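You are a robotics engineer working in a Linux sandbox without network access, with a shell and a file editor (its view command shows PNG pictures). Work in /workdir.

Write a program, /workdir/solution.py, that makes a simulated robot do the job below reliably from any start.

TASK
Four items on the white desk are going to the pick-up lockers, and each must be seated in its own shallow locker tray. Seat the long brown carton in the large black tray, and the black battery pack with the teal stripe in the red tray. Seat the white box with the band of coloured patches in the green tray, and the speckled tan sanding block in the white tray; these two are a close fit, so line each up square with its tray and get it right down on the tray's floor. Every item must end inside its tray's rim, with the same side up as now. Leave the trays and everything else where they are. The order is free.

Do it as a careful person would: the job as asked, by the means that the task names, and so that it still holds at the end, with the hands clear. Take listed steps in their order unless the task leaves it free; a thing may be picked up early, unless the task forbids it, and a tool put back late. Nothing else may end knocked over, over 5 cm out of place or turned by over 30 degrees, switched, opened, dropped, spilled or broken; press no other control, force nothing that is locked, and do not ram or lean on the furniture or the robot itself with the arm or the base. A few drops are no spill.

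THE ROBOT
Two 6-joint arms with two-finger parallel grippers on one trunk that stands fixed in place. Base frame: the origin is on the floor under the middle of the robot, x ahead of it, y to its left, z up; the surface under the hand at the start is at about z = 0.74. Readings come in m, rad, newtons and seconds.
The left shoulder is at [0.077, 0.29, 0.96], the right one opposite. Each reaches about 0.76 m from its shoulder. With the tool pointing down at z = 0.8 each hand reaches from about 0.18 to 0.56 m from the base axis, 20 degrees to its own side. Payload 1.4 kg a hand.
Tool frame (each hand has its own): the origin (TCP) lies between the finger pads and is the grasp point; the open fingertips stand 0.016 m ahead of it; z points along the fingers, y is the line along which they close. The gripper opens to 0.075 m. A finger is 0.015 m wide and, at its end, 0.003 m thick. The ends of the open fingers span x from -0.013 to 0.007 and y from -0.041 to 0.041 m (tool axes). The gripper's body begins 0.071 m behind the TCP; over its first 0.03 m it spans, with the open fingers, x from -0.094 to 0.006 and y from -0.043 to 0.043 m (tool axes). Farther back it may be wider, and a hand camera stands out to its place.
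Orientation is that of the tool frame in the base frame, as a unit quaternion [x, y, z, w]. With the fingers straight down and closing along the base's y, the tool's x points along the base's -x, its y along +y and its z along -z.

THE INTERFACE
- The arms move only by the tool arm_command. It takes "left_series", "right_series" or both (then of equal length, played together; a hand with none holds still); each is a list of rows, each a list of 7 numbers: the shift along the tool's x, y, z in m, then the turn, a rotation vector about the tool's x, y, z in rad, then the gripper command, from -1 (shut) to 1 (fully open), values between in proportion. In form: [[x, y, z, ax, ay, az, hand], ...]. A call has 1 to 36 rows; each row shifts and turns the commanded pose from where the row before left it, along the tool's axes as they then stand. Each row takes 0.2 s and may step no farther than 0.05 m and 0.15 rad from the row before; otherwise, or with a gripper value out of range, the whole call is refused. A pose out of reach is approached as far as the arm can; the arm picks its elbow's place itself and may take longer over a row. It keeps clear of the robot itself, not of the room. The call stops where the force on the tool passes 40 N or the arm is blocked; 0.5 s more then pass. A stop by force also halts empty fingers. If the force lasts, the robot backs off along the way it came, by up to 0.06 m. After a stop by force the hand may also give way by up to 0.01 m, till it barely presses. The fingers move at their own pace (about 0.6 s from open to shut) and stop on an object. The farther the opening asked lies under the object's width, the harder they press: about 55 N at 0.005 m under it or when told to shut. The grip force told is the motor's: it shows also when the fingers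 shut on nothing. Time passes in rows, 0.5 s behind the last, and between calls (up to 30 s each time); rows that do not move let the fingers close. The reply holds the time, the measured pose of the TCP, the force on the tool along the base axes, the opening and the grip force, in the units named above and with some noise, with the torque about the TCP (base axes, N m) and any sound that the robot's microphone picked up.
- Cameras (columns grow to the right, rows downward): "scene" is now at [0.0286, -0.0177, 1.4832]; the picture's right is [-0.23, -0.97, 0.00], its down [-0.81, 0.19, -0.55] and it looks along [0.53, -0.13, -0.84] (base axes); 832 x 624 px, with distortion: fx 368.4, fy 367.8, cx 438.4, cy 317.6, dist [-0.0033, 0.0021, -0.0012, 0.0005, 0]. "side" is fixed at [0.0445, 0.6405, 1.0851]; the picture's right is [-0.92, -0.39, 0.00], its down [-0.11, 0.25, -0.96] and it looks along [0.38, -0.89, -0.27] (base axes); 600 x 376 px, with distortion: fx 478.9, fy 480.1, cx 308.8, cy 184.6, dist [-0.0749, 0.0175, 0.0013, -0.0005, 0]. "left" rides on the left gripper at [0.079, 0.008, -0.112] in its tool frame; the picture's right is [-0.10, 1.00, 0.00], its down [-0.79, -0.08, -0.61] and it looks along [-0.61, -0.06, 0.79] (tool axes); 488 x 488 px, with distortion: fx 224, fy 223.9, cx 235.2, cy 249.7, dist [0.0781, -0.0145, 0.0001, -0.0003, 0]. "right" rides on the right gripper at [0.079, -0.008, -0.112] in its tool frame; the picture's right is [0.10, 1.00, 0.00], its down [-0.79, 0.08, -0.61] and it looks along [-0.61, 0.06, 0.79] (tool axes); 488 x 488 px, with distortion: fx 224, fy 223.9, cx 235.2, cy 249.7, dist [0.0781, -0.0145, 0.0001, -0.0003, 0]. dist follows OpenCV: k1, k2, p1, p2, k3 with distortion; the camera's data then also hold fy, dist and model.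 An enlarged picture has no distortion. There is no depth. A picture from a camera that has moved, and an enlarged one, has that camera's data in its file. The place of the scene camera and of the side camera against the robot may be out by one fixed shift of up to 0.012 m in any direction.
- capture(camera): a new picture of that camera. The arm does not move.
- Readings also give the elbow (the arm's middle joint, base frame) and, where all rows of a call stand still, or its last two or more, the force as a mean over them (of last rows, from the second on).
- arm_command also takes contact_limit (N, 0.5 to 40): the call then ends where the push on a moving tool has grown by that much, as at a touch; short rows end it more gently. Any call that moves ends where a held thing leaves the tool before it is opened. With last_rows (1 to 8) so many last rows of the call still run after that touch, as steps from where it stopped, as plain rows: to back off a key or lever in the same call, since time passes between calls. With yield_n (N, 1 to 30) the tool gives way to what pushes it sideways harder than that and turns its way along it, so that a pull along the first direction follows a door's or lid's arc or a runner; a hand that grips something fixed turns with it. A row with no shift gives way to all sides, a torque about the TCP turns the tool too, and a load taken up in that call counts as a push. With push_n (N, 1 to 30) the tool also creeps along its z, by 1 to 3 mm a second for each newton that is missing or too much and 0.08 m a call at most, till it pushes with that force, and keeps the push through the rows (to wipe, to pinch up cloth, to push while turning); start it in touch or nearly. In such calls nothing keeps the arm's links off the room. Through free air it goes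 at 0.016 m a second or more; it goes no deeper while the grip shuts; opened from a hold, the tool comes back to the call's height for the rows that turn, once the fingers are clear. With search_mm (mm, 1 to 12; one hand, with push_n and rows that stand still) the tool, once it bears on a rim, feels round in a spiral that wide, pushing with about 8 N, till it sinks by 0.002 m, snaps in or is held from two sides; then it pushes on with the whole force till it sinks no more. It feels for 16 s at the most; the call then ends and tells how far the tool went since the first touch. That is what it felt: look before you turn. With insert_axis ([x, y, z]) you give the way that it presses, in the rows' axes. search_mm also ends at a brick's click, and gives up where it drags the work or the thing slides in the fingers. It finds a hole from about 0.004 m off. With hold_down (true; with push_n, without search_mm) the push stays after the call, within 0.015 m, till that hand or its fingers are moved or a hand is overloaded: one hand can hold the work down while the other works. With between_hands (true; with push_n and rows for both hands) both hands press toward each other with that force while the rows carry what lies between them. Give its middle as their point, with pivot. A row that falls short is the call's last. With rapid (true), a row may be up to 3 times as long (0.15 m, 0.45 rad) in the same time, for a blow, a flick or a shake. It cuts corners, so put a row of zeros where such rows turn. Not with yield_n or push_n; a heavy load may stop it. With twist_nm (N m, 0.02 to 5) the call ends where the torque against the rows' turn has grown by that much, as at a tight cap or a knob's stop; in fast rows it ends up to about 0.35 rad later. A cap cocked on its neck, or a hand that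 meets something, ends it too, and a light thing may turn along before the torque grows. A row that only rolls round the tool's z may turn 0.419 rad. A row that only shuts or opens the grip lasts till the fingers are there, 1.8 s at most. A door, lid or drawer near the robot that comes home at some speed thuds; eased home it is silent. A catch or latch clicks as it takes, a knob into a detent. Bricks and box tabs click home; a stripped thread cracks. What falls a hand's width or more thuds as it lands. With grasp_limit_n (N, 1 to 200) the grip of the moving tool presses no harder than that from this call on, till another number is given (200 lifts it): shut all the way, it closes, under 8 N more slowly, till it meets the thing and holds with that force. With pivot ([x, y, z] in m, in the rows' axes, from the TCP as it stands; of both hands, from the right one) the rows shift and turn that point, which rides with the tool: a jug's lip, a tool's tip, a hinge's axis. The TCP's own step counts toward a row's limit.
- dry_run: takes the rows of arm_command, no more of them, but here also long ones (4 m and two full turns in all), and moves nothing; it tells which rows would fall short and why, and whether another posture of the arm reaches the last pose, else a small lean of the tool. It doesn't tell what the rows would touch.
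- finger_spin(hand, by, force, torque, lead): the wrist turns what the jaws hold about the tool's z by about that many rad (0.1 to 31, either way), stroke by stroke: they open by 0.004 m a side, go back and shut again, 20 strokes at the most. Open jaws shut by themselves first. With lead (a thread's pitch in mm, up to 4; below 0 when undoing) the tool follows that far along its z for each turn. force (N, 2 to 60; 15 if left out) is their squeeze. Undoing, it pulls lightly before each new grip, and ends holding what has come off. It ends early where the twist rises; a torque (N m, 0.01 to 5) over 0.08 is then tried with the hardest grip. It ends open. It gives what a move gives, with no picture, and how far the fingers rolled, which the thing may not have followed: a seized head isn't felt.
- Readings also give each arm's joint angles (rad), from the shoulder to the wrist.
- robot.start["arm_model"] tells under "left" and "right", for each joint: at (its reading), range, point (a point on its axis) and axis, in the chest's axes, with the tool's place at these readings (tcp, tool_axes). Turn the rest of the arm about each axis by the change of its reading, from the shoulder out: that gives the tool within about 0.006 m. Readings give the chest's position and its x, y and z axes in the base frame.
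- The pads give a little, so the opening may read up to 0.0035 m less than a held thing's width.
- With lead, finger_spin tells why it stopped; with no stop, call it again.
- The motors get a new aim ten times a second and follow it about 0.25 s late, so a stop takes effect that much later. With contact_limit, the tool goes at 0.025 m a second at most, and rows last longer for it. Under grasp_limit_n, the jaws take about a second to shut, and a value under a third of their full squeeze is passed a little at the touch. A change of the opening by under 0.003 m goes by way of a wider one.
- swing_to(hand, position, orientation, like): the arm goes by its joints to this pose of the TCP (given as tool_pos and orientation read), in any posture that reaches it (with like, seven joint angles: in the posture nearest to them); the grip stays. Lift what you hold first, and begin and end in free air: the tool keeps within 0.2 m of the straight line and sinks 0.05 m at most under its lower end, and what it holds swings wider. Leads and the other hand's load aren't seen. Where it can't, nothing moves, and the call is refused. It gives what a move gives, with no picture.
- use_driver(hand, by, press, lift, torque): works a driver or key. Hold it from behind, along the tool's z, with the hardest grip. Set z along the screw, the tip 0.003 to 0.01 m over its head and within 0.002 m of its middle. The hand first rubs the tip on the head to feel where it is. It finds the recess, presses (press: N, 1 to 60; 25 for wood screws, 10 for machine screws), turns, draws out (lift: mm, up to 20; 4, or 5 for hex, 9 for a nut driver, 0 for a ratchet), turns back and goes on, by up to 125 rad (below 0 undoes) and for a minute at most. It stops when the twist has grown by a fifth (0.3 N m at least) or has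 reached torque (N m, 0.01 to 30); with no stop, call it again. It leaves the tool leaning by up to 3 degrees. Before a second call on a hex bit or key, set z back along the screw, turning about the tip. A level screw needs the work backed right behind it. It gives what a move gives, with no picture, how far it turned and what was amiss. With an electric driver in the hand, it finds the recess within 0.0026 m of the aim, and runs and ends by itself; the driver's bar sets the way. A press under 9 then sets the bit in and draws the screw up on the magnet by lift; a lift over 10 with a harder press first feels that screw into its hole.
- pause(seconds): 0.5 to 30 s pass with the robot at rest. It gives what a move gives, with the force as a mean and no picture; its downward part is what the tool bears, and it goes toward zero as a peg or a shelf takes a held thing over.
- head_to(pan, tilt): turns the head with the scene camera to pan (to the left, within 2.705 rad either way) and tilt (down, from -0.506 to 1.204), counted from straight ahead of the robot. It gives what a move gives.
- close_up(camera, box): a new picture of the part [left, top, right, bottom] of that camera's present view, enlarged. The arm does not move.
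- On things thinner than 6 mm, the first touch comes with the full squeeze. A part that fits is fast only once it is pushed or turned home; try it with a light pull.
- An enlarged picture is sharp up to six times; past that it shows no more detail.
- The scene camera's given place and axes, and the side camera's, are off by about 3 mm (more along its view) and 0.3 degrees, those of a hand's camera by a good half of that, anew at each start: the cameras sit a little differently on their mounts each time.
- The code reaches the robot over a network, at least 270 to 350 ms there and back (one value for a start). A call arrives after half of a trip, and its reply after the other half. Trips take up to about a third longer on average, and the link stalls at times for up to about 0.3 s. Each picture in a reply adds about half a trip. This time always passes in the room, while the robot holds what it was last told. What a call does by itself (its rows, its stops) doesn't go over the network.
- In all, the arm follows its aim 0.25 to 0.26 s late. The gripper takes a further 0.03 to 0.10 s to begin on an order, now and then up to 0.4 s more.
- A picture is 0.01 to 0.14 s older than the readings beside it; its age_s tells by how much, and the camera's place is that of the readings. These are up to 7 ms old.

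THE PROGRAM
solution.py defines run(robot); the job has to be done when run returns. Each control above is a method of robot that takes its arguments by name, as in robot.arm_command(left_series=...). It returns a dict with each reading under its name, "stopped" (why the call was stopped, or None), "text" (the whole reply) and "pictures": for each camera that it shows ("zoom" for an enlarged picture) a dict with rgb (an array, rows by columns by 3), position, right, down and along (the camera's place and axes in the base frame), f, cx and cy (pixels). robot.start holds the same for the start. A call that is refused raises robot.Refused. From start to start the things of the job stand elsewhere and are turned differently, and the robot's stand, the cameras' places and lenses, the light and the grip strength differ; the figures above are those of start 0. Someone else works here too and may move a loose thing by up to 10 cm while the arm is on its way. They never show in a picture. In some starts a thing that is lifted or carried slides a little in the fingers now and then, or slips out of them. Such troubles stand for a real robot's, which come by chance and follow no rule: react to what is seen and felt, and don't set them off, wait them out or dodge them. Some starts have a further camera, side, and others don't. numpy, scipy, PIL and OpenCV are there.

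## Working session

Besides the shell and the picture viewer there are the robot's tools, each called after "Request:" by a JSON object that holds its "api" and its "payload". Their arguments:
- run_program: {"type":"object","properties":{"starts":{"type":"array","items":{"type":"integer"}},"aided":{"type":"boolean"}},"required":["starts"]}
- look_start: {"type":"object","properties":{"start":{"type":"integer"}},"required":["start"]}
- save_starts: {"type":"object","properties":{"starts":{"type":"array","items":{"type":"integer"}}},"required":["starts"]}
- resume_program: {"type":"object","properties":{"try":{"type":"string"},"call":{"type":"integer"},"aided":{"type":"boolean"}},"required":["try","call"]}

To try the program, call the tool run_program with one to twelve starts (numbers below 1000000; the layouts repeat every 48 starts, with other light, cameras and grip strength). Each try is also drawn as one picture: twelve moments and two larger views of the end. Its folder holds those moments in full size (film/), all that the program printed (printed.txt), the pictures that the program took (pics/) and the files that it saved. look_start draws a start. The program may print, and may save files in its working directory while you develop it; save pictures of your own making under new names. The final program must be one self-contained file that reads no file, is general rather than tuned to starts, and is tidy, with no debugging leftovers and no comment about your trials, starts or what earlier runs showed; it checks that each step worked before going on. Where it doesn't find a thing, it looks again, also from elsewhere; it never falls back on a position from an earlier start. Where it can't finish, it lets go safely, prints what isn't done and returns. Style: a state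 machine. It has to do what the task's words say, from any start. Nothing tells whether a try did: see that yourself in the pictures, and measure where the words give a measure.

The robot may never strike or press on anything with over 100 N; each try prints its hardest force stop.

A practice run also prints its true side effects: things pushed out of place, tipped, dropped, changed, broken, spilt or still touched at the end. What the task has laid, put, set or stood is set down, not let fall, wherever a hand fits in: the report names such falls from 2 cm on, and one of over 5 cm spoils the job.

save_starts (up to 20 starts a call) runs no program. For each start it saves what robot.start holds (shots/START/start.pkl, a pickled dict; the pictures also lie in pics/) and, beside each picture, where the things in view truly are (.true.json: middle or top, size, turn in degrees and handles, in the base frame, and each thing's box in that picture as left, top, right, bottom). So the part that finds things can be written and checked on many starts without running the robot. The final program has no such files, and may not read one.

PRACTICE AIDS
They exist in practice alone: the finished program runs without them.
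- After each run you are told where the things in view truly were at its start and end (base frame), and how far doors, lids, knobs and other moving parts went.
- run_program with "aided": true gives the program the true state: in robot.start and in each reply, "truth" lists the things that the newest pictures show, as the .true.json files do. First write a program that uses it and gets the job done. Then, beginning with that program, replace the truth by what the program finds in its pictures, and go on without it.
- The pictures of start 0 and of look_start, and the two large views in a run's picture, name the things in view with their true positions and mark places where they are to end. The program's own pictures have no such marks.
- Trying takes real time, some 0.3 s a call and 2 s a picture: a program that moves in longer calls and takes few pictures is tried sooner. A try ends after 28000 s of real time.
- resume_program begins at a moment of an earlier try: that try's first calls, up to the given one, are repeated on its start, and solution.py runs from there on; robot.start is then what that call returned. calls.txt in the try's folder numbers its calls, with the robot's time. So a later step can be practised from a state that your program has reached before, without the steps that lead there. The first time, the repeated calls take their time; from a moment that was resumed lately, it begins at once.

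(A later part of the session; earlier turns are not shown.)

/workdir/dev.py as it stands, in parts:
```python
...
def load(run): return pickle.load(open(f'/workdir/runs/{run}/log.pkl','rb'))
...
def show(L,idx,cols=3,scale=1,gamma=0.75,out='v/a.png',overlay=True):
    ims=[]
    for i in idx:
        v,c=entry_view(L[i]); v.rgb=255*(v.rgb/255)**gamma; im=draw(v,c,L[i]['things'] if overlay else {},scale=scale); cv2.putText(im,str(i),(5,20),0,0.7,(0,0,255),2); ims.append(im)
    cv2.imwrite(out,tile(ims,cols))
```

```bash
cd /workdir; awk '/approach sanding/{f=1} f' runs/023_start67/out.txt | grep -v -E '^(left_|right_|chest|head)' | cut -c1-215 | awk '/align/{g=1} g' | head -75
```

```text
[134 t=209] align sanding block
   look#26 q=0.53 err [-2.3 -9.2 -0.7]mm [-0.7 -2.9  2.8]d whox:0.58/38 gray:0.48/52 whay:0.68/24
      lag [-0.5 -0.5  6. ] F [3.5, -2.1, -1.4] w 0.0646 hold [-0.7  2.  31.8] d [0.  0.2 0.4]mm [-0.8  0.5  0.3]d | in tray [ 0.4  3.6 40.5] yaw 0.5 h [29.3 42.  31.  43.6] true-mine [-0.2 -0.5 -1.2]
        mv 9 [  0.1   2.9 -13.2] miss [-0.4  0.2  2.7]mm [ 0.2 -0.5 -0.5]d sag [-0.1 -0.4 -0.2  0.2  0.1  0.4] F [0.3, -0.3, -1.5]
        mv 1 [ 0.4 -0.2 -2.7] miss [ 2.2 -0.1  2.5]mm [-0.4 -0.8 -0.1]d sag [ 0.1 -0.4 -0.2  0.1 -0.3  0.4] F [-1.4, -0.5, 0.9]
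        mv 1 [-2.2  0.1 -2.5] miss [ 0.4 -0.3 -0.3]mm [ 0.  -0.1  0.1]d sag [ 0.1  0.2 -0.4  0.1 -0.3  0.1] F [-3.1, 0.8, 0.5]
   look#27 q=0.65 err [-2.4 -8.6 -0.1]mm [-0.7 -2.1  2.3]d caon:0.67/11 whox:0.78/37 gray:0.59/50 whay:0.69/36
      lag [-0.5 -0.8 -2.4] F [-3.1, 0.8, 0.5] w 0.0646 hold [-0.8  2.  30.9] d [-0.1 -0.  -0.9]mm [ 0.2 -0.9 -0.2]d | in tray [-0.5 -0.  28.2] yaw -0.6 h [25.9 25.7 22.7 22.5] true-mine [-0.9 -0.  -1.2]
        mv 2 [-0.4 -0.  -1.2] miss [-0.4  0.1 -2.1]mm [-0.1  0.3 -0.1]d sag [ 0.1  0.2 -0.4  0.2 -0.3  0.1] F [3.1, -1.0, -1.5]
        mv 1 [ 0.4 -0.1  2.1] miss [ 0.2  0.  -1. ]mm [-0.2  0.1 -0.2]d sag [ 0.  -0.2 -0.2  0.1 -0.1 -0. ] F [2.8, -0.7, -1.8]
   look#28 q=0.61 err [-2.1 -8.1  0. ]mm [-0.7 -2.   2.5]d whox:0.78/36 gray:0.52/54 reay:0.70/9 whay:0.62/36
      lag [ 1.5 -2.   6.1] F [2.8, -0.7, -1.8] w 0.0646 hold [-0.8  1.9 30.8] d [-0.  -0.1 -0. ]mm [-0. -0.  0.]d | in tray [ 0.3  0.6 26.2] yaw 0.0 h [22.6 22.4 22.1 21.9] true-mine [-1.3  0.3 -1.2]
[147 t=225] tuck_in sanding block
        mv 5 [-1.2 -0.7  2.4] miss [ 0.5 -0.2  2.2]mm [ 0.3 -0.4  0.3]d sag [-0.1 -0.5 -0.1  0.1  0.1 -0.3] F [-4.6, 2.1, 0.2]
        mv 1 [-0.5  0.2 -2.2] miss [0.1 0.2 0.3]mm [ 0.1 -0.1  0.4]d sag [ 0.   0.1 -0.4  0.3 -0.3  0.1] F [-2.3, 0.0, 0.7]
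        mv 3 [ -0.1  -0.2 -13.3] miss [-0.9  0.2  0.5]mm [-0.4 -0.1 -0.3]d sag [ 0.   0.2 -0.5  0.4 -0.4  0.5] F [-1.3, 0.0, 2.3]
   look#29 q=0.62 err [-2.9 -9.2 -0.5]mm [-0.4 -2.2  2.3]d whox:0.80/21 gray:0.58/45 whay:0.68/15
      lag [-1.   0.3 -4.9] F [-1.3, 0.0, 2.3] w 0.063 hold [-0.6  1.7 32.2] d [ 0.2 -0.2  1.3]mm [ 0.8  0.  -0.1]d | in tray [-7.  -1.7 14.4] yaw -0.6 h [17.3 16.4  4.5  3.6] true-mine [ 0.3  0.5 -2.3]
        mv 2 [9.1 1.3 1.3] miss [-1.5  0.4 -2.1]mm [-0.1  0.5 -0. ]d sag [ 0.   0.5 -0.5  0.4 -0.4  0.5] F [-4.9, 0.9, 0.1]
        mv 1 [ 1.5 -0.4  2.1] miss [-0.4  0.2 -1.1]mm [-0.   0.3 -0.1]d sag [ 0.   0.5 -0.6  0.4 -0.1  0.4] F [1.2, 0.8, -1.5]
   look#30 q=0.62 err [-2.6 -8.3  0.5]mm [-0.1 -2.2  2.2]d whox:0.79/21 gray:0.57/48 whay:0.68/36
      lag [ 4.1 -0.9  5.4] F [1.2, 0.8, -1.5] w 0.063 hold [-0.8  1.6 32.5] d [-0.1 -0.1  0.4]mm [ 0.7  0.  -0.1]d | in tray [ 1.5  0.9 15.2] yaw -0.1 h [18.4 18.   4.4  4. ] true-mine [-0.4  0.  -4.1]
[159 t=241] lower sanding block
        mv 9 [ -4.8  -1.1 -12. ] miss [1.1 0.4 4.1]mm [-0.1  0.2  0.1]d sag [ 0.   0.1 -0.6  0.4 -0.   0.2] F [4.0, -1.2, -0.5]
   look#31 q=0.61 err [-2.7 -7.3  2.3]mm [-0.2 -2.4  2.4]d whox:0.76/23 gray:0.59/44 whay:0.62/35
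      lag [ 1.5 -2.3  0. ] F [4.0, -1.2, -0.5] w 0.063 hold [-0.7  1.8 33.3] d [0.1 0.2 0.7]mm [0.4 0.6 0.3]d | in tray [1.4 1.4 8.2] yaw -0.5 h [4.  3.4 5.1 4.5] true-mine [-0.3 -0.6 -3.2]
        mv 2 [-0.3 -1.7 -7.2] miss [0.5 0.9 5.9]mm [-0.1 -0.3 -0.4]d sag [-0.2  0.1 -0.  -0.6  0.1  0.1] F [-3.5, 2.8, 5.3]
   look#32 q=0.60 err [-2.7 -7.3  2.6]mm [-0.2 -2.4  2.4]d whox:0.73/24 gray:0.56/43 whay:0.67/23
      lag [  1.6  -3.5 -10.9] F [-3.5, 2.8, 5.3] w 0.063 hold [ 2.9  1.3 30.2] d [ 3.6 -0.5 -3. ]mm [-1.7 -0.  -0.4]d | in tray [-1.9  2.4 10.2] yaw -0.2 h [5.  6.8 5.7 7.4] true-mine [ 3.  -1.  -6.2]
        mv 3 [  2.9  -1.5 -11.3] miss [-1.3  1.  11.2]mm [0.8 0.2 0.5]d sag [-0.3  1.  -0.  -1.3  0.1 -0.4] F [-4.3, 2.6, 11.0]
   look#33 q=0.62 err [-3.2 -8.1  3.1]mm [-0.  -2.5  2.3]d whox:0.76/26 gray:0.57/45 whay:0.69/24
      lag [  3.5  -2.9 -21.9] F [-4.3, 2.6, 11.0] w 0.063 hold [ 3.1  0.8 29.8] d [ 0.2 -0.4 -0.4]mm [-0.3  0.   0.1]d | in tray [-1.4  1.5 11.1] yaw 0.2 h [6.5 7.9 6.4 7.7] true-mine [ 3.4 -1.2 -7.1]
        mv 3 [ 0.  0. 25.] miss [  2.7  -1.9 -20.9]mm [-0.6 -0.2 -0.2]d sag [-0.1  2.5 -0.  -3.4 -0.5  0.2] F [0.0, -0.2, -3.0]
        mv 3 [-2.7  1.9 20.9] miss [ 1.7 -1.7  0.7]mm [-0.6 -0.5 -0.3]d sag [-0.1 -0.3 -0.4  0.1 -0.4  0.2] F [-0.5, -0.9, -2.9]
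[172 t=259] align sanding block
   look#34 q=0.64 err [-3.  -7.8  4.4]mm [-0.1 -2.2  2.3]d caon:0.67/14 whox:0.77/41 gray:0.60/52 reay:0.67/16 whay:0.69/28
      lag [ 3.1 -1.7  8.2] F [-0.5, -0.9, -2.9] w 0.063 hold [ 3.2  0.7 29.3] d [ 0.2 -0.1 -0.5]mm [-0.3 -0.4 -0.5]d | in tray [-3.1 -0.2 38.6] yaw -0.1 h [34.5 35.4 33.9 34.8] true-mine [ 2.9 -1.6 -8.6]
        mv 3 [  2.9   0.7 -11.6] miss [-1.5 -1.4  1.8]mm [ 0.   0.2 -0. ]d sag [-0.1 -0.3 -0.4  0.6 -0.1 -0. ] F [-0.2, 0.0, 1.5]
        mv 1 [ 1.5  1.4 -1.8] miss [-0.3  0.5 -1.2]mm [0.  0.1 0.1]d sag [ 0.1 -0.1 -0.4  0.2 -0.1  0.2] F [-0.3, -0.1, 1.4]
   look#35 q=0.62 err [-4.1 -8.6  4.5]mm [-0.  -2.4  2. ]d whox:0.76/34 gray:0.56/51 reay:0.62/13 whay:0.68/28
      lag [ 0.2  1.5 -2.3] F [-0.3, -0.1, 1.4] w 0.063 hold [ 4.7  0.7 29.3] d [ 1.5 -0.  -0. ]mm [-0.4  1.6 -0.6]d | in tray [-2.   0.1 25.8] yaw 0.4 h [19.8 20.4 23.2 23.7] true-mine [ 3.4 -2.  -8.8]
        mv 2 [2.9 0.2 1.1] miss [0.5 0.8 0.5]mm [ 0.1 -0.3 -0.1]d sag [ 0.1 -0.1 -0.4  0.2 -0.1  0.2] F [-3.4, 0.6, 0.5]
   look#36 q=0.62 err [-3.6 -8.7  4. ]mm [-0.  -2.6  2. ]d whox:0.78/25 gray:0.52/55 reay:0.54/13 whay:0.74/40
      lag [ 1.1  0.2 -1.4] F [-3.4, 0.6, 0.5] w 0.063 hold [ 2.8  1.1 30.6] d [-1.9  0.4  1.4]mm [ 1.1 -0.6  0.3]d | in tray [ 2.5  0.  25.6] yaw -0.1 h [22.2 21.2 22.1 21. ] true-mine [ 2.4 -1.4 -7.6]
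[181 t=269] tuck_in sanding block
        mv 6 [-3.4 -0.6  2.5] miss [ 5.2 -0.5  3.2]mm [-0.1 -1.5  0. ]d sag [ 0.1  0.1 -0.5  0.3 -0.3  0.2] F [-3.0, 1.2, 2.1]
        mv 2 [-5.2  0.5 -3.2] miss [ 4.5 -1.2  3.3]mm [-0.3 -0.8 -0.2]d sag [ 0.1  0.8 -0.5  0.9 -0.7  0.3] F [-1.2, 1.1, 3.1]
        mv 3 [ -4.5   1.2 -16.3] miss [ 1.4 -3.8  9.7]mm [-1.3 -0.2 -0. ]d sag [ 0.1  0.9  0.2  0.9 -0.8  0.3] F [3.7, -0.5, 7.2]
        mv 2 [-1.4  3.8 -9.7] miss [ 0.9 -3.9  9. ]mm [-1.5  0.   0.2]d sag [ 0.1  1.8  0.7  0.  -0.   0.1] F [1.6, 0.6, 10.8]
   look#37 q=0.61 err [-2.8 -7.2  3.8]mm [ 0.1 -2.6  2.1]d whox:0.83/31 gray:0.56/52 whay:0.54/33
      lag [-13.    9.6 -26.9] F [1.6, 0.6, 10.8] w 0.063 hold [ 1.6  1.1 30.5] d [-1.2 -0.  -0.1]mm [ 0.6  9.7 -2.7]d | in tray [ 2.9 -2.9 24.1] yaw 3.1 h [18.8 16.7 23.5 21.5] true-mine [ 1.7 -1.7 -8.1]
        mv 8 [ 4.1  2.  -8.8] miss [-10.1   2.5   1.3]mm [0.9 3.6 1.2]d sag [ 0.1  2.7  1.1 -0.8  1.4  0. ] F [-3.1, 0.4, 7.9]
        mv 3 [10.1 -2.5 -1.3] miss [-9.9  1.2  0.5]mm [0.7 2.9 0.9]d sag [ 0.1  2.7  1.1 -2.8  1.7  0.8] F [5.7, -2.4, 7.0]
   look#38 q=0.62 err [-3.5 -6.4  1.7]mm [ 0.8 -2.1  1.7]d whox:0.83/20 gray:0.60/41 whay:0.57/10
      lag [ 10.3   4.8 -23.3] F [5.7, -2.4, 7.0] w 0.063 hold [ 1.3  1.  33.2] d [-0.4 -0.1  2.7]mm [-0.7  0.8 -1.6]d | in tray [-9.7  3.5 11.7] yaw 2.0 h [15.4 18.1 -2.8 -0.1] true-mine [ 6.2 -1.9 -5.5]
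        mv 3 [10.2 -2.   4.3] miss [-9.   3.4 -3.7]mm [0.7 2.3 0.2]d sag [ 0.1  2.2  0.7 -4.5  2.3  1.6] F [-2.4, -0.4, 5.5]
        mv 2 [ 9.  -3.4  3.7] miss [-4.3  2.8 -3.5]mm [ 0.5  1.1 -0.2]d sag [ 0.1  1.6 -0.4 -5.3  2.3  1.7] F [-1.9, -0.6, 3.7]
   look#39 q=0.63 err [-4.9 -7.1  1.5]mm [ 1.  -1.9  1.4]d whox:0.83/22 gray:0.59/41 whay:0.64/12
      lag [ 25.6  -1.1 -14.9] F [-1.9, -0.6, 3.7] w 0.0627 hold [ 3.1  0.5 28.7] d [ 1.9 -0.5 -4.6]mm [ 1.3  8.8 -1.1]d | in tray [-0.9  2.3 16.1] yaw 0.5 h [12.  11.4 12.9 12.3] true-mine [  3.1  -0.5 -10.1]
        mv 6 [ 6.6 -2.3 -1.1] miss [ 7.6 -1.4  2. ]mm [-0.6 -2.5 -1.1]d sag [ 0.1  1.1 -0.8 -5.7  2.3  1.7] F [-1.3, -1.8, 8.0]
        mv 3 [-7.6  1.4 -2. ] miss [ 6.5 -1.1  2. ]mm [-1.  -2.4 -0.7]d sag [ 0.2  1.4 -0.  -5.7  1.6  1.4] F [1.3, -0.2, 10.3]
   look#40 q=0.54 err [-6.2 -6.1  1.4]mm [ 1.2 -2.   1.5]d whox:0.83/26 gray:0.57/35 whay:0.33/27
      lag [ 10.7   2.5 -37. ] F [1.3, -0.2, 10.3] w 0.0627 hold [ 2.3  1.1 29.2] d [-0.9  0.6  0.6]mm [-0.2  1.   0.3]d | in tray [ 8.8 -0.5 16.5] yaw -0.8 h [16.2 15.5  9.5  8.8] true-mine [-7.6  1.3 -9.5]
[207 t=310] lower sanding block
        mv 5 [ -9.7  -0.  -13.3] miss [ 4.  -0.6 12.2]mm [-0.8 -0.2  1.1]d sag [ 0.2  2.6 -0.  -5.7  1.5  0.7] F [5.1, -0.6, 11.3]
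   look#41 q=0.56 err [-3.8 -5.8  2.4]mm [ 0.9 -2.   2. ]d whox:0.84/26 gray:0.59/39 whay:0.35/27
      lag [  8.3   1.1 -39.8] F [5.1, -0.6, 11.3] w 0.0627 hold [ 3.1  0.6 28.7] d [ 0.8 -0.6 -0.6]mm [ 0.3 -0.1 -0.2]d | in tray [ 6.5 -0.1 16.8] yaw 1.6 h [13.5 12.  13.7 12.1] true-mine [-6.4  0.7 -9.8]
        mv 5 [ -5.6  -0.9 -15.8] miss [ 1.1 -0.6 15.2]mm [-0.3  0.2  1.1]d sag [-0.3  2.6  0.8 -5.7  2.3  0.7] F [2.8, 1.3, 15.5]
   look#42 q=0.57 err [-3.4 -6.1  2.7]mm [ 0.9 -2.   1.9]d whox:0.83/24 gray:0.58/36 whay:0.35/16
      lag [  1.1   4.3 -53.8] F [2.8, 1.3, 15.5] w 0.0627 hold [ 2.6  0.7 28.6] d [-0.5  0.1 -0.1]mm [ 0.2 -0.   0.2]d | in tray [ 2.4 -1.3 16.6] yaw 0.4 h [13.  12.5 12.6 12.1] true-mine [ -4.4   1.3 -10.6]
        mv 5 [ -1.7   1.  -17.5] miss [-1.3 -0.5 16.9]mm [-0.   1.   0.3]d sag [-0.6  4.3  0.8 -5.7  3.   1.3] F [2.2, 0.5, 20.5]
   look#43 q=0.59 err [-3.  -6.3  2.8]mm [ 1.  -2.   1.9]d whox:0.83/23 gray:0.59/36 whay:0.39/15
      lag [ -4.1   7.5 -66.8] F [2.2, 0.5, 20.5] w 0.0627 hold [ 2.7  0.7 28.7] d [0.1 0.  0. ]mm [0.2 0.2 0. ]d | in tray [-0.4 -0.9 16.1] yaw 0.2 h [12.9 12.8 11.5 11.3] true-mine [ -1.8   2.  -10.1]
        mv 3 [ 0.  0. 25.] miss [ -7.5   1.7 -23.6]mm [ 1.1  1.2 -0.6]d sag [-0.6  5.4  2.  -5.7  3.4  1.4] F [5.7, -1.5, 6.8]
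        mv 3 [ 7.5 -1.7 23.6] miss [ -4.7   4.5 -21.6]mm [ 1.8  0.7 -1.8]d sag [-0.6  3.4 -0.2 -3.   3.1  1.5] F [-2.6, 0.3, 0.1]
```

```bash
cd /workdir; export OMP_NUM_THREADS=1 OPENBLAS_NUM_THREADS=1; sed -n 21,60p dev.py; python - <<'EOF'
import sys; sys.path.insert(0,'/workdir')
from dev import *
L=load('023_start67')
show(L,[20,28,30,31,32,34],3,1.35,1.0)
EOF
awk '/approach sanding/{f=1} f' runs/023_start67/out.txt | grep -E 'hold|plan|width' | cut -c1-215 | head -16
```

```text
def tile(ims,cols):
    h=max(i.shape[0] for i in ims); w=max(i.shape[1] for i in ims)
    ims=[np.pad(i,((0,h-i.shape[0]),(0,w-i.shape[1]),(0,0))) for i in ims]
    while len(ims)%cols: ims.append(ims[0]*0)
    return np.vstack([np.hstack(ims[i:i+cols]) for i in range(0,len(ims),cols)])
def perr(a,b):
    return np.r_[(a[:3,3]-b[:3,3])*1000,np.degrees(fold(yaw_of(a)-yaw_of(b)))].round(1)
def shot_truth(s):
    T={}
    for f in glob.glob(f'/workdir/shots/{s}/pics/*.true.json'):
        tr=json.load(open(f))['things']; truth_poses(tr,T)
        for t in tr:
            if 'top' in t and t['name'] in NAMES and NAMES[t['name']] not in T: T[NAMES[t['name']]]=flat_pose(*t['top'][:2],np.radians(t['yaw']))
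    return T
def load(run): return pickle.load(open(f'/workdir/runs/{run}/log.pkl','rb'))
def entry_view(e):
    if e['kind']=='search':
        v=View(e['pic'],e['mount']); v.camera=e['camera']; return v,v.camera
    v=View(e['pic'],e['mount']); hide_palm(v); hide_fingers(v,e['opening'])
    return v,nudged(v.camera@inverse(v.mount),e['error'])@v.mount
def show(L,idx,cols=3,scale=1,gamma=0.75,out='v/a.png',overlay=True):
    ims=[]
    for i in idx:
        v,c=entry_view(L[i]); v.rgb=255*(v.rgb/255)**gamma; im=draw(v,c,L[i]['things'] if overlay else {},scale=scale); cv2.putText(im,str(i),(5,20),0,0.7,(0,0,255),2); ims.append(im)
    cv2.imwrite(out,tile(ims,cols))
   plan sanding block left lean -5 along 0 z 33 skew 14 spare 16 cost 12.1 
   width 0.0646 35.8
      lag [ 5.2 -3.3 13.8] F [4.1, -1.4, -2.2] w 0.0646 hold [-1.1 -0.5 32.5] d [-1.1 -0.5  4.7]mm [-1.  -0.4  0.9]d
      lag [ 2.4 -3.4 10.4] F [5.3, -1.3, -1.3] w 0.0646 hold [-0.9  1.  30.3] d [ 0.2  1.4 -2.2]mm [-9.1 -0.1 -0. ]d
      lag [ 3.7 -2.9  9.8] F [3.4, -0.9, -1.1] w 0.0646 hold [-0.9  0.9 30.2] d [ 0.  -0.1 -0.1]mm [-0.1 -0.  -0.2]d
      lag [ 2.1 -4.6  9.3] F [5.3, -1.9, -1.0] w 0.0646 hold [-0.7  1.8 30.4] d [0.1 0.9 0.1]mm [-2.6  0.5 -0.5]d
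      lag [ 2.5 -3.6  8.9] F [2.1, -0.5, -1.5] w 0.0646 hold [-0.7  1.8 30.4] d [0.1 0.  0. ]mm [-0.1 -0.  -0.1]d
      lag [ 2.8 -4.2  8.6] F [1.8, 0.2, -2.1] w 0.0646 hold [-0.7  1.7 30.2] d [ 0.  -0.1 -0.1]mm [ 0.  -0.1 -0. ]d
      lag [ 0.6 -2.   7.6] F [4.8, -0.3, -2.2] w 0.0646 hold [-0.8  1.9 30.7] d [-0.1  0.2  0.4]mm [ 0.1 -0.2  0.2]d
      lag [ 0.4 -1.6  6.1] F [4.9, -1.5, -1.3] w 0.0646 hold [-0.9  2.  30.9] d [-0.1  0.1  0.3]mm [ 0.3 -0.2  0.1]d
      lag [ 0.  -1.1  6.1] F [4.2, -0.6, -1.7] w 0.0646 hold [-0.8  2.  31. ] d [ 0.1 -0.   0.1]mm [0.2 0.1 0. ]d
      lag [ 0.2 -1.1  5.5] F [4.3, -2.0, -1.1] w 0.0646 hold [-0.7  1.8 31.3] d [ 0.1 -0.2  0.3]mm [ 0.1  0.5 -0.1]d | in tray [22.1  5.  39.4] yaw 9.0 h [29.4 38.4 32.5 41.5] true-mine [-0.   0.2  0.8]
      lag [-0.5 -0.5  6. ] F [3.5, -2.1, -1.4] w 0.0646 hold [-0.7  2.  31.8] d [0.  0.2 0.4]mm [-0.8  0.5  0.3]d | in tray [ 0.4  3.6 40.5] yaw 0.5 h [29.3 42.  31.  43.6] true-mine [-0.2 -0.5 -1.2]
      lag [-0.5 -0.8 -2.4] F [-3.1, 0.8, 0.5] w 0.0646 hold [-0.8  2.  30.9] d [-0.1 -0.  -0.9]mm [ 0.2 -0.9 -0.2]d | in tray [-0.5 -0.  28.2] yaw -0.6 h [25.9 25.7 22.7 22.5] true-mine [-0.9 -0.  -1.2]
      lag [ 1.5 -2.   6.1] F [2.8, -0.7, -1.8] w 0.0646 hold [-0.8  1.9 30.8] d [-0.  -0.1 -0. ]mm [-0. -0.  0.]d | in tray [ 0.3  0.6 26.2] yaw 0.0 h [22.6 22.4 22.1 21.9] true-mine [-1.3  0.3 -1.2]
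      lag [-1.   0.3 -4.9] F [-1.3, 0.0, 2.3] w 0.063 hold [-0.6  1.7 32.2] d [ 0.2 -0.2  1.3]mm [ 0.8  0.  -0.1]d | in tray [-7.  -1.7 14.4] yaw -0.6 h [17.3 16.4  4.5  3.6] true-mine [ 0.3  0.5 -2.3]
```

View /workdir/v/a.png

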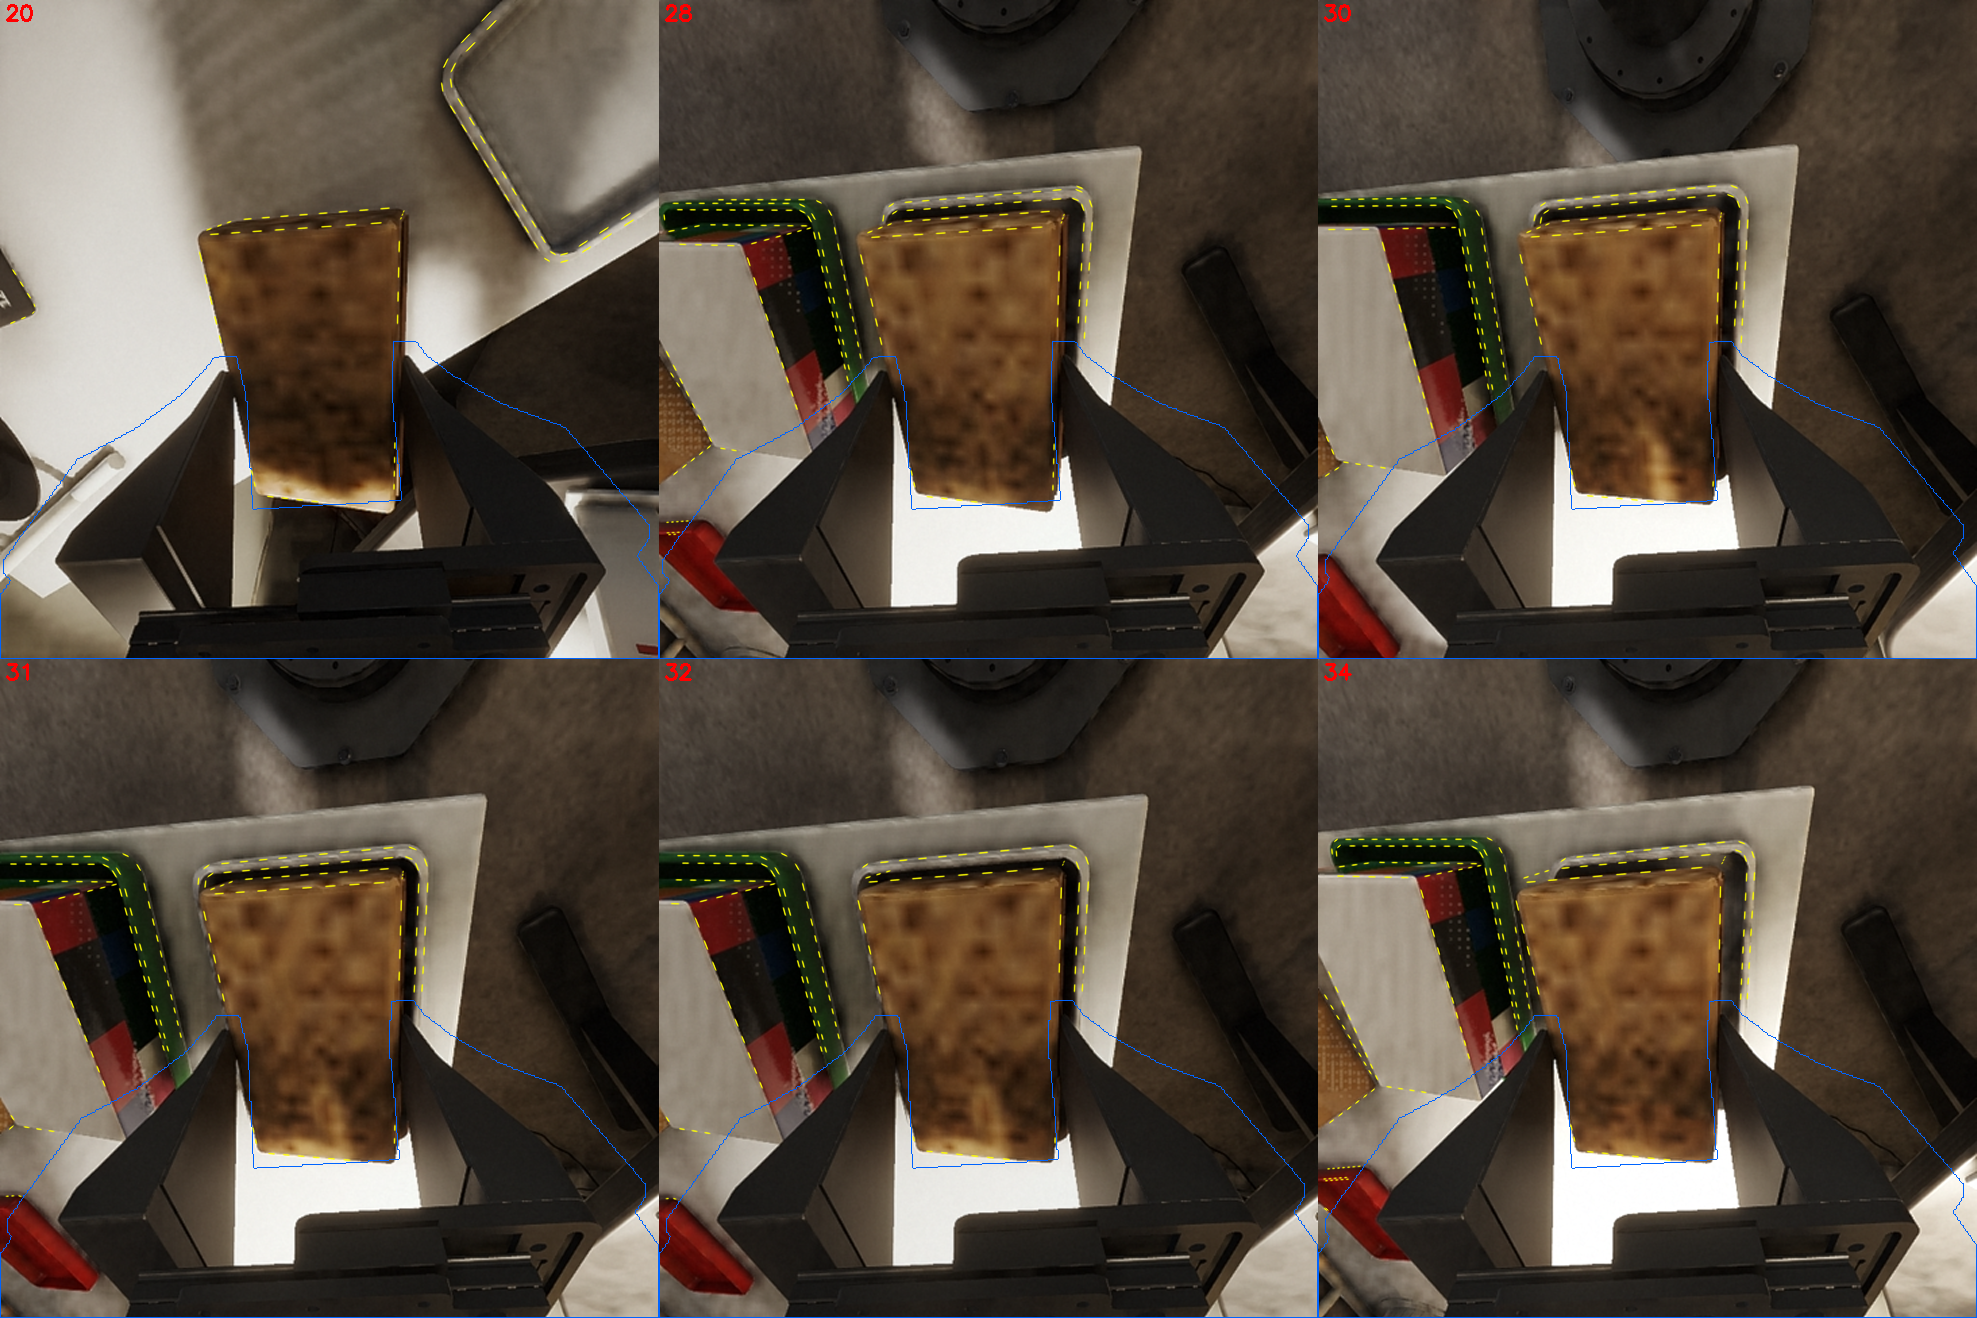

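```bash
cd /workdir; awk '/^\[274 /{f=1} f' runs/023_start67/out.txt | grep -v -E '^(left_|right_|chest|head)' | cut -c1-330 | head -14; grep -B3 -A9 'STOPPED 274' runs/023_start67/out.txt | cut -c1-200;  echo ======; awk '/^\[16[0-9] /{f=1} f' runs/023_start119/out.txt | grep -v -E '^ +mv' | cut -c1-200 | head -24
```

```text
[274 t=415] recover sanding block
[276 t=418] put_back sanding block
[276 t=418] route sanding block
[276 t=418] set_down_here sanding block
   KEY 277 left hand out of reach, approached as far as the arm can row 1 (row 1: joint 4 at its end (1 is at the shoulder); short by 0.022 m and 0.035 rad)
        mv 8 [  0.    0.  -28.4] miss [ 0.1  0.  28.4]mm [0. 0. 0.]d sag [-0.2  0.3  0.6 -0.4 -0.1  0.2] F [-9.7, 3.7, 4.3]
   KEY 279 left hand out of reach, approached as far as the arm can row 1 (row 1: joint 4 at its end (1 is at the shoulder); short by 0.036 m and 0.0 rad)
[281 t=424] withdraw sanding block
   KEY 284 left hand out of reach, approached as far as the arm can row 1 (row 1: joint 4 at its end (1 is at the shoulder); short by 0.016 m and 0.087 rad)
[284 t=428] recover sanding block
[285 t=429] withdraw sanding block
   KEY 288 left hand out of reach, approached as far as the arm can row 1 (row 1: joint 4 at its end (1 is at the shoulder); short by 0.012 m and 0.07 rad)
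[288 t=433] recover sanding block
[289 t=434] withdraw sanding block
        mv 9 [ 4.5 -4.2 -9.6] miss [-18.    8.6   9.1]mm [1.9 6.7 0.8]d sag [ 0.2  5.7  0.1 -5.7  5.7  3. ] F [5.4, -1.3, 14.5]
   look#50 q=0.64 err [-4.8 -5.9  2.3]mm [ 1.5 -1.8  1.8]d whox:0.82/20 gray:0.63/31
      lag [ 19.7   9.8 -62. ] F [5.4, -1.3, 14.5] w 0.0624 hold [ 3.   0.6 27. ] d [ 1.4 -0.9 -4.6]mm [ 2.   6.7 -0.8]d | in tray [-14.8   9.3  16.7] yaw 2.1 h [12.3 12.8 12.6 13.1] true-mine [ 14.   
   STOPPED 274 stopped in row 14 (left hand): the force on the tool changed by as much as was asked; the commanded pose now lies on the row's line, as far along as the tool got t: 415.2
left_tool_pos: [0.3572, 0.1064, 0.7963]
left_orientation: [-0.005, 0.937, -0.091, -0.336]
left_wrist_force: [-9.5, 4.1, 4.1]
left_ft_torque: [0.09, 0.06, 0.09]
left_grip_width: 0.0627
left_grip_force: 32.1
left_joint angles: [0.367, 1.262, 0.0, 0.892, 1.593, 1.173, 0.25]
left_elbow: [0.313,
[274 t=415] recover sanding block
======
[165 t=257] survey 
   search#33 caon:0.72(MOVED 50) bary:0.72 sack:0.61 whox:0.72 gray:0.59 reay:0.65 blay:0.44 whay:0.67
   seated ['sanding block', 'white box'] unseen [] hard set()
[169 t=265] choose 
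   plan carton right lean 25 along -46 z 42 skew 0 spare 155 cost 12.6 
[169 t=265] approach carton
   look#34 q=0.66 err [ 1.3 -3.8 -0.7]mm [ 0.2  1.2 -2. ]d caon:0.77/81 whox:0.64/23 gray:0.64/28 reay:0.79/72 blay:0.50/76
      lag [ 2.7  3.3 -3.1] F [-3.4, -2.3, -0.2] w 0.075
   plan carton right lean 25 along -46 z 42 skew 0 spare 155 cost 14.5 
[174 t=283] descend carton
   look#35 q=0.68 err [ 2.5 -5.3 -1. ]mm [ 0.   1.1 -2.2]d caon:0.77/81 whox:0.65/21 gray:0.64/31 reay:0.83/53 blay:0.52/62
      lag [-2.9  0.8 -5.7] F [0.5, 0.2, 1.8] w 0.075
   look#36 q=0.65 err [ 1.3 -4.5 -1.3]mm [ 0.1  0.9 -2. ]d caon:0.76/50 whox:0.74/11 gray:0.62/27 reay:0.79/16 blay:0.42/22
      lag [-3.3 -1.  -4.4] F [-1.2, 0.5, 1.6] w 0.075
[190 t=305] grasp carton
   width 0.0572 17.0
[192 t=308] lift carton
   look#37 q=0.55 err [ 0.6 -4.1 -1.9]mm [-0.   0.9 -1.9]d whox:0.64/20 gray:0.65/33 blay:0.52/57
      lag [ 7.   6.4 13.4] F [0.1, 0.7, -3.3] w 0.0572 hold [-46.8  -3.5  42.1] d [-1.2 -3.5  0.2]mm [0.1 0.1 0.7]d
[197 t=314] route carton
[197 t=314] put_back carton
[197 t=314] route carton
[202 t=321] align carton
   look#38 q=0.55 err [ 0.1 -3.6 -1.5]mm [ 0.1  1.  -1.9]d whox:0.63/20 gray:0.65/32 blay:0.51/58
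```

```bash
cd /workdir; awk '/approach battery/{f=1} f' runs/023_start84/out.txt | grep -v -E '^(left_|right_|chest|head)' | cut -c1-190 | sed -n 1,62p; cat rl.py; cat p3.py
```

```text
[268 t=444] approach battery
        mv 34 [ 475.1  325.1 -220.1] miss [-11.4  12.6  -2.7]mm [0.  0.7 0.3]d sag [ 1.   0.   0.1  0.  -0.8  0.5] F [-6.1, -3.4, 0.4]
   look#49 q=0.63 err [-6.   6.1  0.3]mm [-1.7 -0.7 -0.2]d bary:0.67/69
      lag [ 5.   0.  -2.9] F [-6.1, -3.4, 0.4] w 0.075
        mv 4 [ 16.2 -15.4   6.4] miss [3.3 1.  3.9]mm [ 0.7 -0.6 -0.3]d sag [-0.   1.4 -2.9  0.4 -0.   0.1] F [-8.2, -3.5, 0.1]
   plan battery right lean 60 along -30 z 39 skew 16 spare 4 cost 55.6 relay [568. -48.]
[274 t=466] descend battery
        mv 6 [  1.9   1.7 -30.6] miss [ 0.3 -0.5 -2.8]mm [-0.1 -0.1  0.1]d sag [-0.   1.4 -2.   0.4  0.1 -0.3] F [0.9, 1.3, 0.2]
   look#50 q=0.60 err [-5.   7.   0.3]mm [-2.2 -0.9 -0.3]d bary:0.65/65
      lag [ 0.3 -0.4 -7.6] F [0.9, 1.3, 0.2] w 0.075
        mv 1 [-1.1 -0.2  2.9] miss [ 1.1  0.1 -2.8]mm [ 0.  -0.1 -0. ]d sag [-0.   1.4 -2.5  1.1  0.1 -0.3] F [4.1, 2.6, -1.3]
        mv 1 [-1.1 -0.1  2.8] miss [-1.1 -1.3 -6.4]mm [-0.4  0.4  0. ]d sag [-0.   0.6 -1.6  1.1  0.1 -0.3] F [8.0, 3.3, -1.8]
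        mv 2 [1.1 1.3 6.4] miss [-0.5  0.2  2.9]mm [ 0.  -0.1  0.1]d sag [-0.   0.2 -1.6  1.1  0.1 -0.1] F [6.7, 2.8, -1.5]
        mv 9 [  0.5  -0.2 -51.3] miss [ 2.1  1.6 11. ]mm [ 0.6 -0.6  0. ]d sag [-0.   0.2 -2.4  1.1  0.1 -0.1] F [-7.3, -2.8, 2.5]
        mv 2 [ -2.1  -1.6 -11. ] miss [0.6 0.8 0.2]mm [ 0.3 -0.5  0.2]d sag [-0.   1.  -2.4  0.9  0.1 -0.1] F [-4.7, -2.9, 2.0]
   look#51 q=0.62 err [-5.4  5.6 -0.2]mm [-1.7 -1.1 -0.4]d bary:0.69/43 reay:0.64/10
      lag [ 0.5 -2.4 -6.9] F [-4.7, -2.9, 2.0] w 0.075
        mv 1 [-0.8  0.3  0.3] miss [-1.5  0.  -2.1]mm [ 0.2  0.2 -0.1]d sag [-0.   1.2 -2.5  1.5 -0.  -0.1] F [-6.5, -3.7, 1.9]
        mv 1 [ 1.5 -0.   2.1] miss [0.7 0.1 1.2]mm [-0.   0.  -0.1]d sag [-0.   1.9 -4.5  2.6 -0.  -0.4] F [-5.9, -2.7, 1.1]
[294 t=495] grasp battery
   width 0.0617 36.9
[296 t=498] lift battery
        mv 3 [-4.1 -2.1 22. ] miss [ -3.5  -1.8 -17.2]mm [-0.7  1.5 -0.1]d sag [-0.   1.9 -3.5  2.4 -0.  -0.4] F [8.5, 4.8, -3.6]
        mv 2 [ 3.5  1.8 17.2] miss [ -6.5  -3.6 -15.6]mm [-1.1  2.4 -0.1]d sag [-0.   0.1 -2.5  1.6 -0.  -0.4] F [2.9, 1.1, -4.6]
   look#52 q=0.38 err [-6.9  6.  -0.9]mm [-1.5 -1.1 -0.7]d reay:0.49/17
      lag [11.8  4.7 34.7] F [2.9, 1.1, -4.6] w 0.059 hold [-30.3  -1.1  40.1] d [ 0.5 -1.1 -0.2]mm [-8.3  2.5  1.6]d
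[302 t=506] route battery
        mv 3 [-0.1 -0.1 27.5] miss [ -8.8  -4.  -18.8]mm [-1.6  3.   0. ]d sag [-0.  -0.7 -2.4 -0.3 -0.1 -0.5] F [2.5, 2.1, -5.4]
        mv 3 [ 8.8  4.  18.8] miss [-0.8 -1.8  0.5]mm [-0.2  0.2 -0.1]d sag [-0.  -1.8 -2.4 -2.3 -0.1 -0.5] F [2.3, 1.4, -5.6]
        mv 2 [-29.3 -13.6  -1.1] miss [2.6 1.  5.4]mm [ 0.2 -0.2  0.3]d sag [-0.  -1.8 -2.7 -2.3 -0.1 -0.5] F [6.8, 2.6, -5.0]
   look#53 q=0.49 err [-8.5  3.1  0.1]mm [-1.6 -0.6 -0.7]d reay:0.55/39
      lag [16.2 10.  49.5] F [6.8, 2.6, -5.0] w 0.0584 hold [-30.   -1.3  40.2] d [ 0.4 -0.1  0. ]mm [ 1.1 -0.6  0.4]d
        mv 2 [-31.1 -13.6  -6.9] miss [0.9 0.9 1.4]mm [ 0.1 -0.   0. ]d sag [ 0.1 -1.8 -1.5 -3.2 -0.5 -0.4] F [7.0, 4.0, -5.3]
   look#54 q=0.61 err [-12.1   3.2   1.7]mm [-1.7 -0.4 -0.7]d reay:0.66/56
      lag [16.   9.8 46.2] F [7.0, 4.0, -5.3] w 0.0584 hold [-29.8  -1.3  40.1] d [ 0.2 -0.1 -0. ]mm [ 0.2 -0.4  0.4]d
        mv 2 [-27.  -17.1  -3.7] miss [0.  0.7 2. ]mm [ 0.1 -0.1  0.3]d sag [ 0.1 -1.9 -1.  -3.6 -0.5 -0.4] F [5.2, 2.3, -5.1]
   look#55 q=0.67 err [-16.2   3.8   3.1]mm [-1.6 -0.3 -0.7]d reay:0.71/75
      lag [16.3  9.5 42.5] F [5.2, 2.3, -5.1] w 0.0584 hold [-30.   -1.4  40.1] d [-0.2 -0.1  0. ]mm [ 0.  -0.6  0.3]d
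        mv 2 [-25.5 -18.1  -4. ] miss [1.  1.1 2.9]mm [ 0.3 -0.3 -0.2]d sag [ 0.1 -1.9 -1.  -3.6 -0.8 -0.2] F [5.2, 2.3, -5.1]
   look#56 q=0.65 err [-16.    6.7   1.9]mm [-2.1 -0.4 -1. ]d reay:0.68/99
      lag [15.8  8.6 40. ] F [5.2, 2.3, -5.1] w 0.0584 hold [-30.3  -1.4  40.2] d [-0.3 -0.   0. ]mm [ 0.1 -0.6  0.2]d
        mv 1 [-16.  -12.4  -2.1] miss [ 0.1 -0.7  2. ]mm [-0.1 -0.3  0. ]d sag [ 0.1 -1.9 -0.9 -3.6 -0.8 -0.2] F [4.0, 2.6, -5.0]
   look#57 q=0.64 err [-10.6   7.5   3.3]mm [-2.   0.1 -0.4]d reay:0.67/115
      lag [17.8  6.4 39. ] F [4.0, 2.6, -5.0] w 0.0582 hold [-30.5  -1.5  40.2] d [-0.2 -0.1  0. ]mm [ 0.1 -0.5  0.2]d
        mv 1 [-20.3  -8.5  -3.6] miss [0.9 0.2 2.1]mm [ 0.4 -0.3 -0.2]d sag [ 0.1 -1.9 -0.9 -3.6 -0.8 -0. ] F [3.8, 1.4, -5.3]
[323 t=540] align battery
   look#58 q=0.64 err [-10.7   5.4   3.6]mm [-1.9 -0.  -0.5]d reay:0.67/102
      lag [15.4  9.3 37.6] F [3.8, 1.4, -5.3] w 0.0582 hold [-30.4  -1.4  40.2] d [ 0.1  0.  -0. ]mm [ 0.1 -0.4  0.1]d
        mv 4 [ -0.8   1.6 -19.5] miss [-0.3  0.7  5.9]mm [ 0.5 -0.4 -0.3]d sag [ 0.1 -1.9 -0.9 -3.6 -0.8 -0. ] F [-0.7, 0.5, -0.3]
        mv 1 [ 0.3 -0.7 -5.9] miss [0.3 0.6 2.7]mm [ 0.3 -0.6 -0.1]d sag [ 0.  -1.  -0.9 -3.6 -0.6 -0.4] F [-4.2, -1.1, 0.2]
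        mv 1 [-0.3 -0.6 -2.7] miss [1.8 1.1 2.6]mm [ 0.4 -0.6  0.1]d sag [-0.1 -0.7 -1.2 -3.3 -0.4 -0.5] F [-3.3, -1.2, 0.0]
   look#59 q=0.65 err [-10.6   6.4   3.1]mm [-1.6 -0.4 -0.3]d reay:0.69/101
      lag [14.5  4.2 17.4] F [-3.3, -1.2, 0.0] w 0.0569 hold [-31.1  -2.3  37.4] d [-0.7 -0.9 -2.7]mm [  7.  -12.1  -0.6]d
[334 t=557] recover battery
[335 t=558] back_off battery
        mv 3 [ 0.   0.  27.9] miss [-13.6  -7.1 -29.3]mm [-2.3  4.6 -0.1]d sag [ 0.   0.   0.  -0.4  0.   0. ] F [2.1, 1.5, -6.0]
        mv 4 [13.6  7.1 29.3] miss [-7.1 -2.5 -7.7]mm [-0.7  1.9 -0.1]d sag [ 0.  -1.7 -0.2 -2.5 -0.1  0. ] F [0.4, 0.9, -5.3]
   look#60 q=0.66 err [-8.8  5.8  0.8]mm [-1.8 -0.3 -0.9]d reay:0.69/119
      lag [18.8  7.6 42.7] F [0.4, 0.9, -5.3] w 0.0568 hold [-31.4  -2.   37.1] d [-0.3  0.3 -0.3]mm [ 0.1 -0.5  0.3]d
[340 t=565] route battery
        mv 1 [0.  0.  5.1] miss [2.4 1.1 4.6]mm [ 0.5 -0.9  0.1]d sag [ 0.  -1.7 -1.  -4.  -0.1 -0.3] F [2.3, 1.1, -5.7]
        mv 1 [-2.4 -1.1 -4.6] miss [-0.1 -0.5  0.7]mm [-0.1  0.1 -0.1]d sag [ 0.  -1.7 -1.  -3.1 -0.1 -0.4] F [1.9, 1.0, -4.5]
# replay looks offline with the current source: python rl.py run idx...
from dev import *
import sys
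class FakeArm:
    pass
def replay(e):
    b=e['before']; J=Job.__new__(Job); J.desk=Desk(); J.desk.corner=e['corner']; J.desk.things=dict(b['things']); J.hard_to_see=set(b['hard']); J.hold=b['hold']
    a=Arm.__new__(Arm); a.side=e['side']; a.error=b['error'].copy(); a.last_seen=b['last_seen']; a.mount=e['mount']
    a.reply={a.side+'_orientation':Rotation.from_matrix(e['reading'][:3,:3]).as_quat(),a.side+'_tool_pos':e['reading'][:3,3],a.side+'_grip_width':e['opening']}
    def picture():
        v=View(e['pic'],a.mount); v.camera=a.tool@a.mount; hide_palm(v); return v
    a.picture=picture; J.move=Move(e['name'],a,None,None,None,0)
    miss=J.look(a,e['focus']); return J,a,miss
if __name__=='__main__':
    np.set_printoptions(precision=1)
    for run in sys.argv[1].split(','):
        L=load(run); idx=[int(x) for x in sys.argv[2:]] or range(len(L)); n=0
        for i in idx:
            e=L[i]
            if e['kind']!='look': continue
            J,a,m=replay(e); d=a.error-e['error']; c=a.error-e['before']['error']; n+=1
            if len(sys.argv)>2 or np.abs(d[:3]).max()>.0015 or np.abs(d[3:]).max()>.012 or not a.located: print(run,i,e['name'],'held' if e['hold'] is not None else '',a.located,'vs old',d[:3]*1000,np.degrees(d[3:]),'vs before',c[:3]*1000,np.degrees(c[3:]),m)
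        print(run,n,'looks')
from dev import *
import sys
np.set_printoptions(precision=1)
class R: pass
run,i,n=sys.argv[1],int(sys.argv[2]),sys.argv[3]
L=load(run); e=L[i]
r=R(); r.start=pickle.load(open(f'shots/{int(run.split("start")[1])%48%20}/start.pkl','rb')); arms=[Arm(r,h) for h in('left','right')]
for a in arms:
    for x in L[:i]:
        if x['kind']=='look' and x['side']==a.side: a.error=x['error']
d=Desk(); d.corner=e['corner']; d.things=dict(e['things']); P=Planner(d,n)
print(d.things[n][:3,3]*1000,np.degrees(Rotation.from_matrix(d.things[n][:3,:3]).as_euler('xyz')),(corners_of(n,d.things[n])[:4,2]-DESK_Z)*1000)
for a in arms:
    pk=P.picks(a); st=P.seatings(a,P.holds); print(a.side,'picks',np.isfinite(pk[0]).sum(),pk[0].min(),'seats',np.isfinite(st[0]).sum(),'both',(pk[0]+st[0]).min())
    for m,g in P.direct_moves(a,pk,st)[:3]:
        tool=d.things[n]@m.pick; print('  ',m.cost,P.approach(a,tool) is not None,P.carry(a,m.hold,tool@inverse(m.hold),g) is not None)
m=P.best_move(arms,arms); print(m and (m.arm.side,m.cost,m.spot))
```

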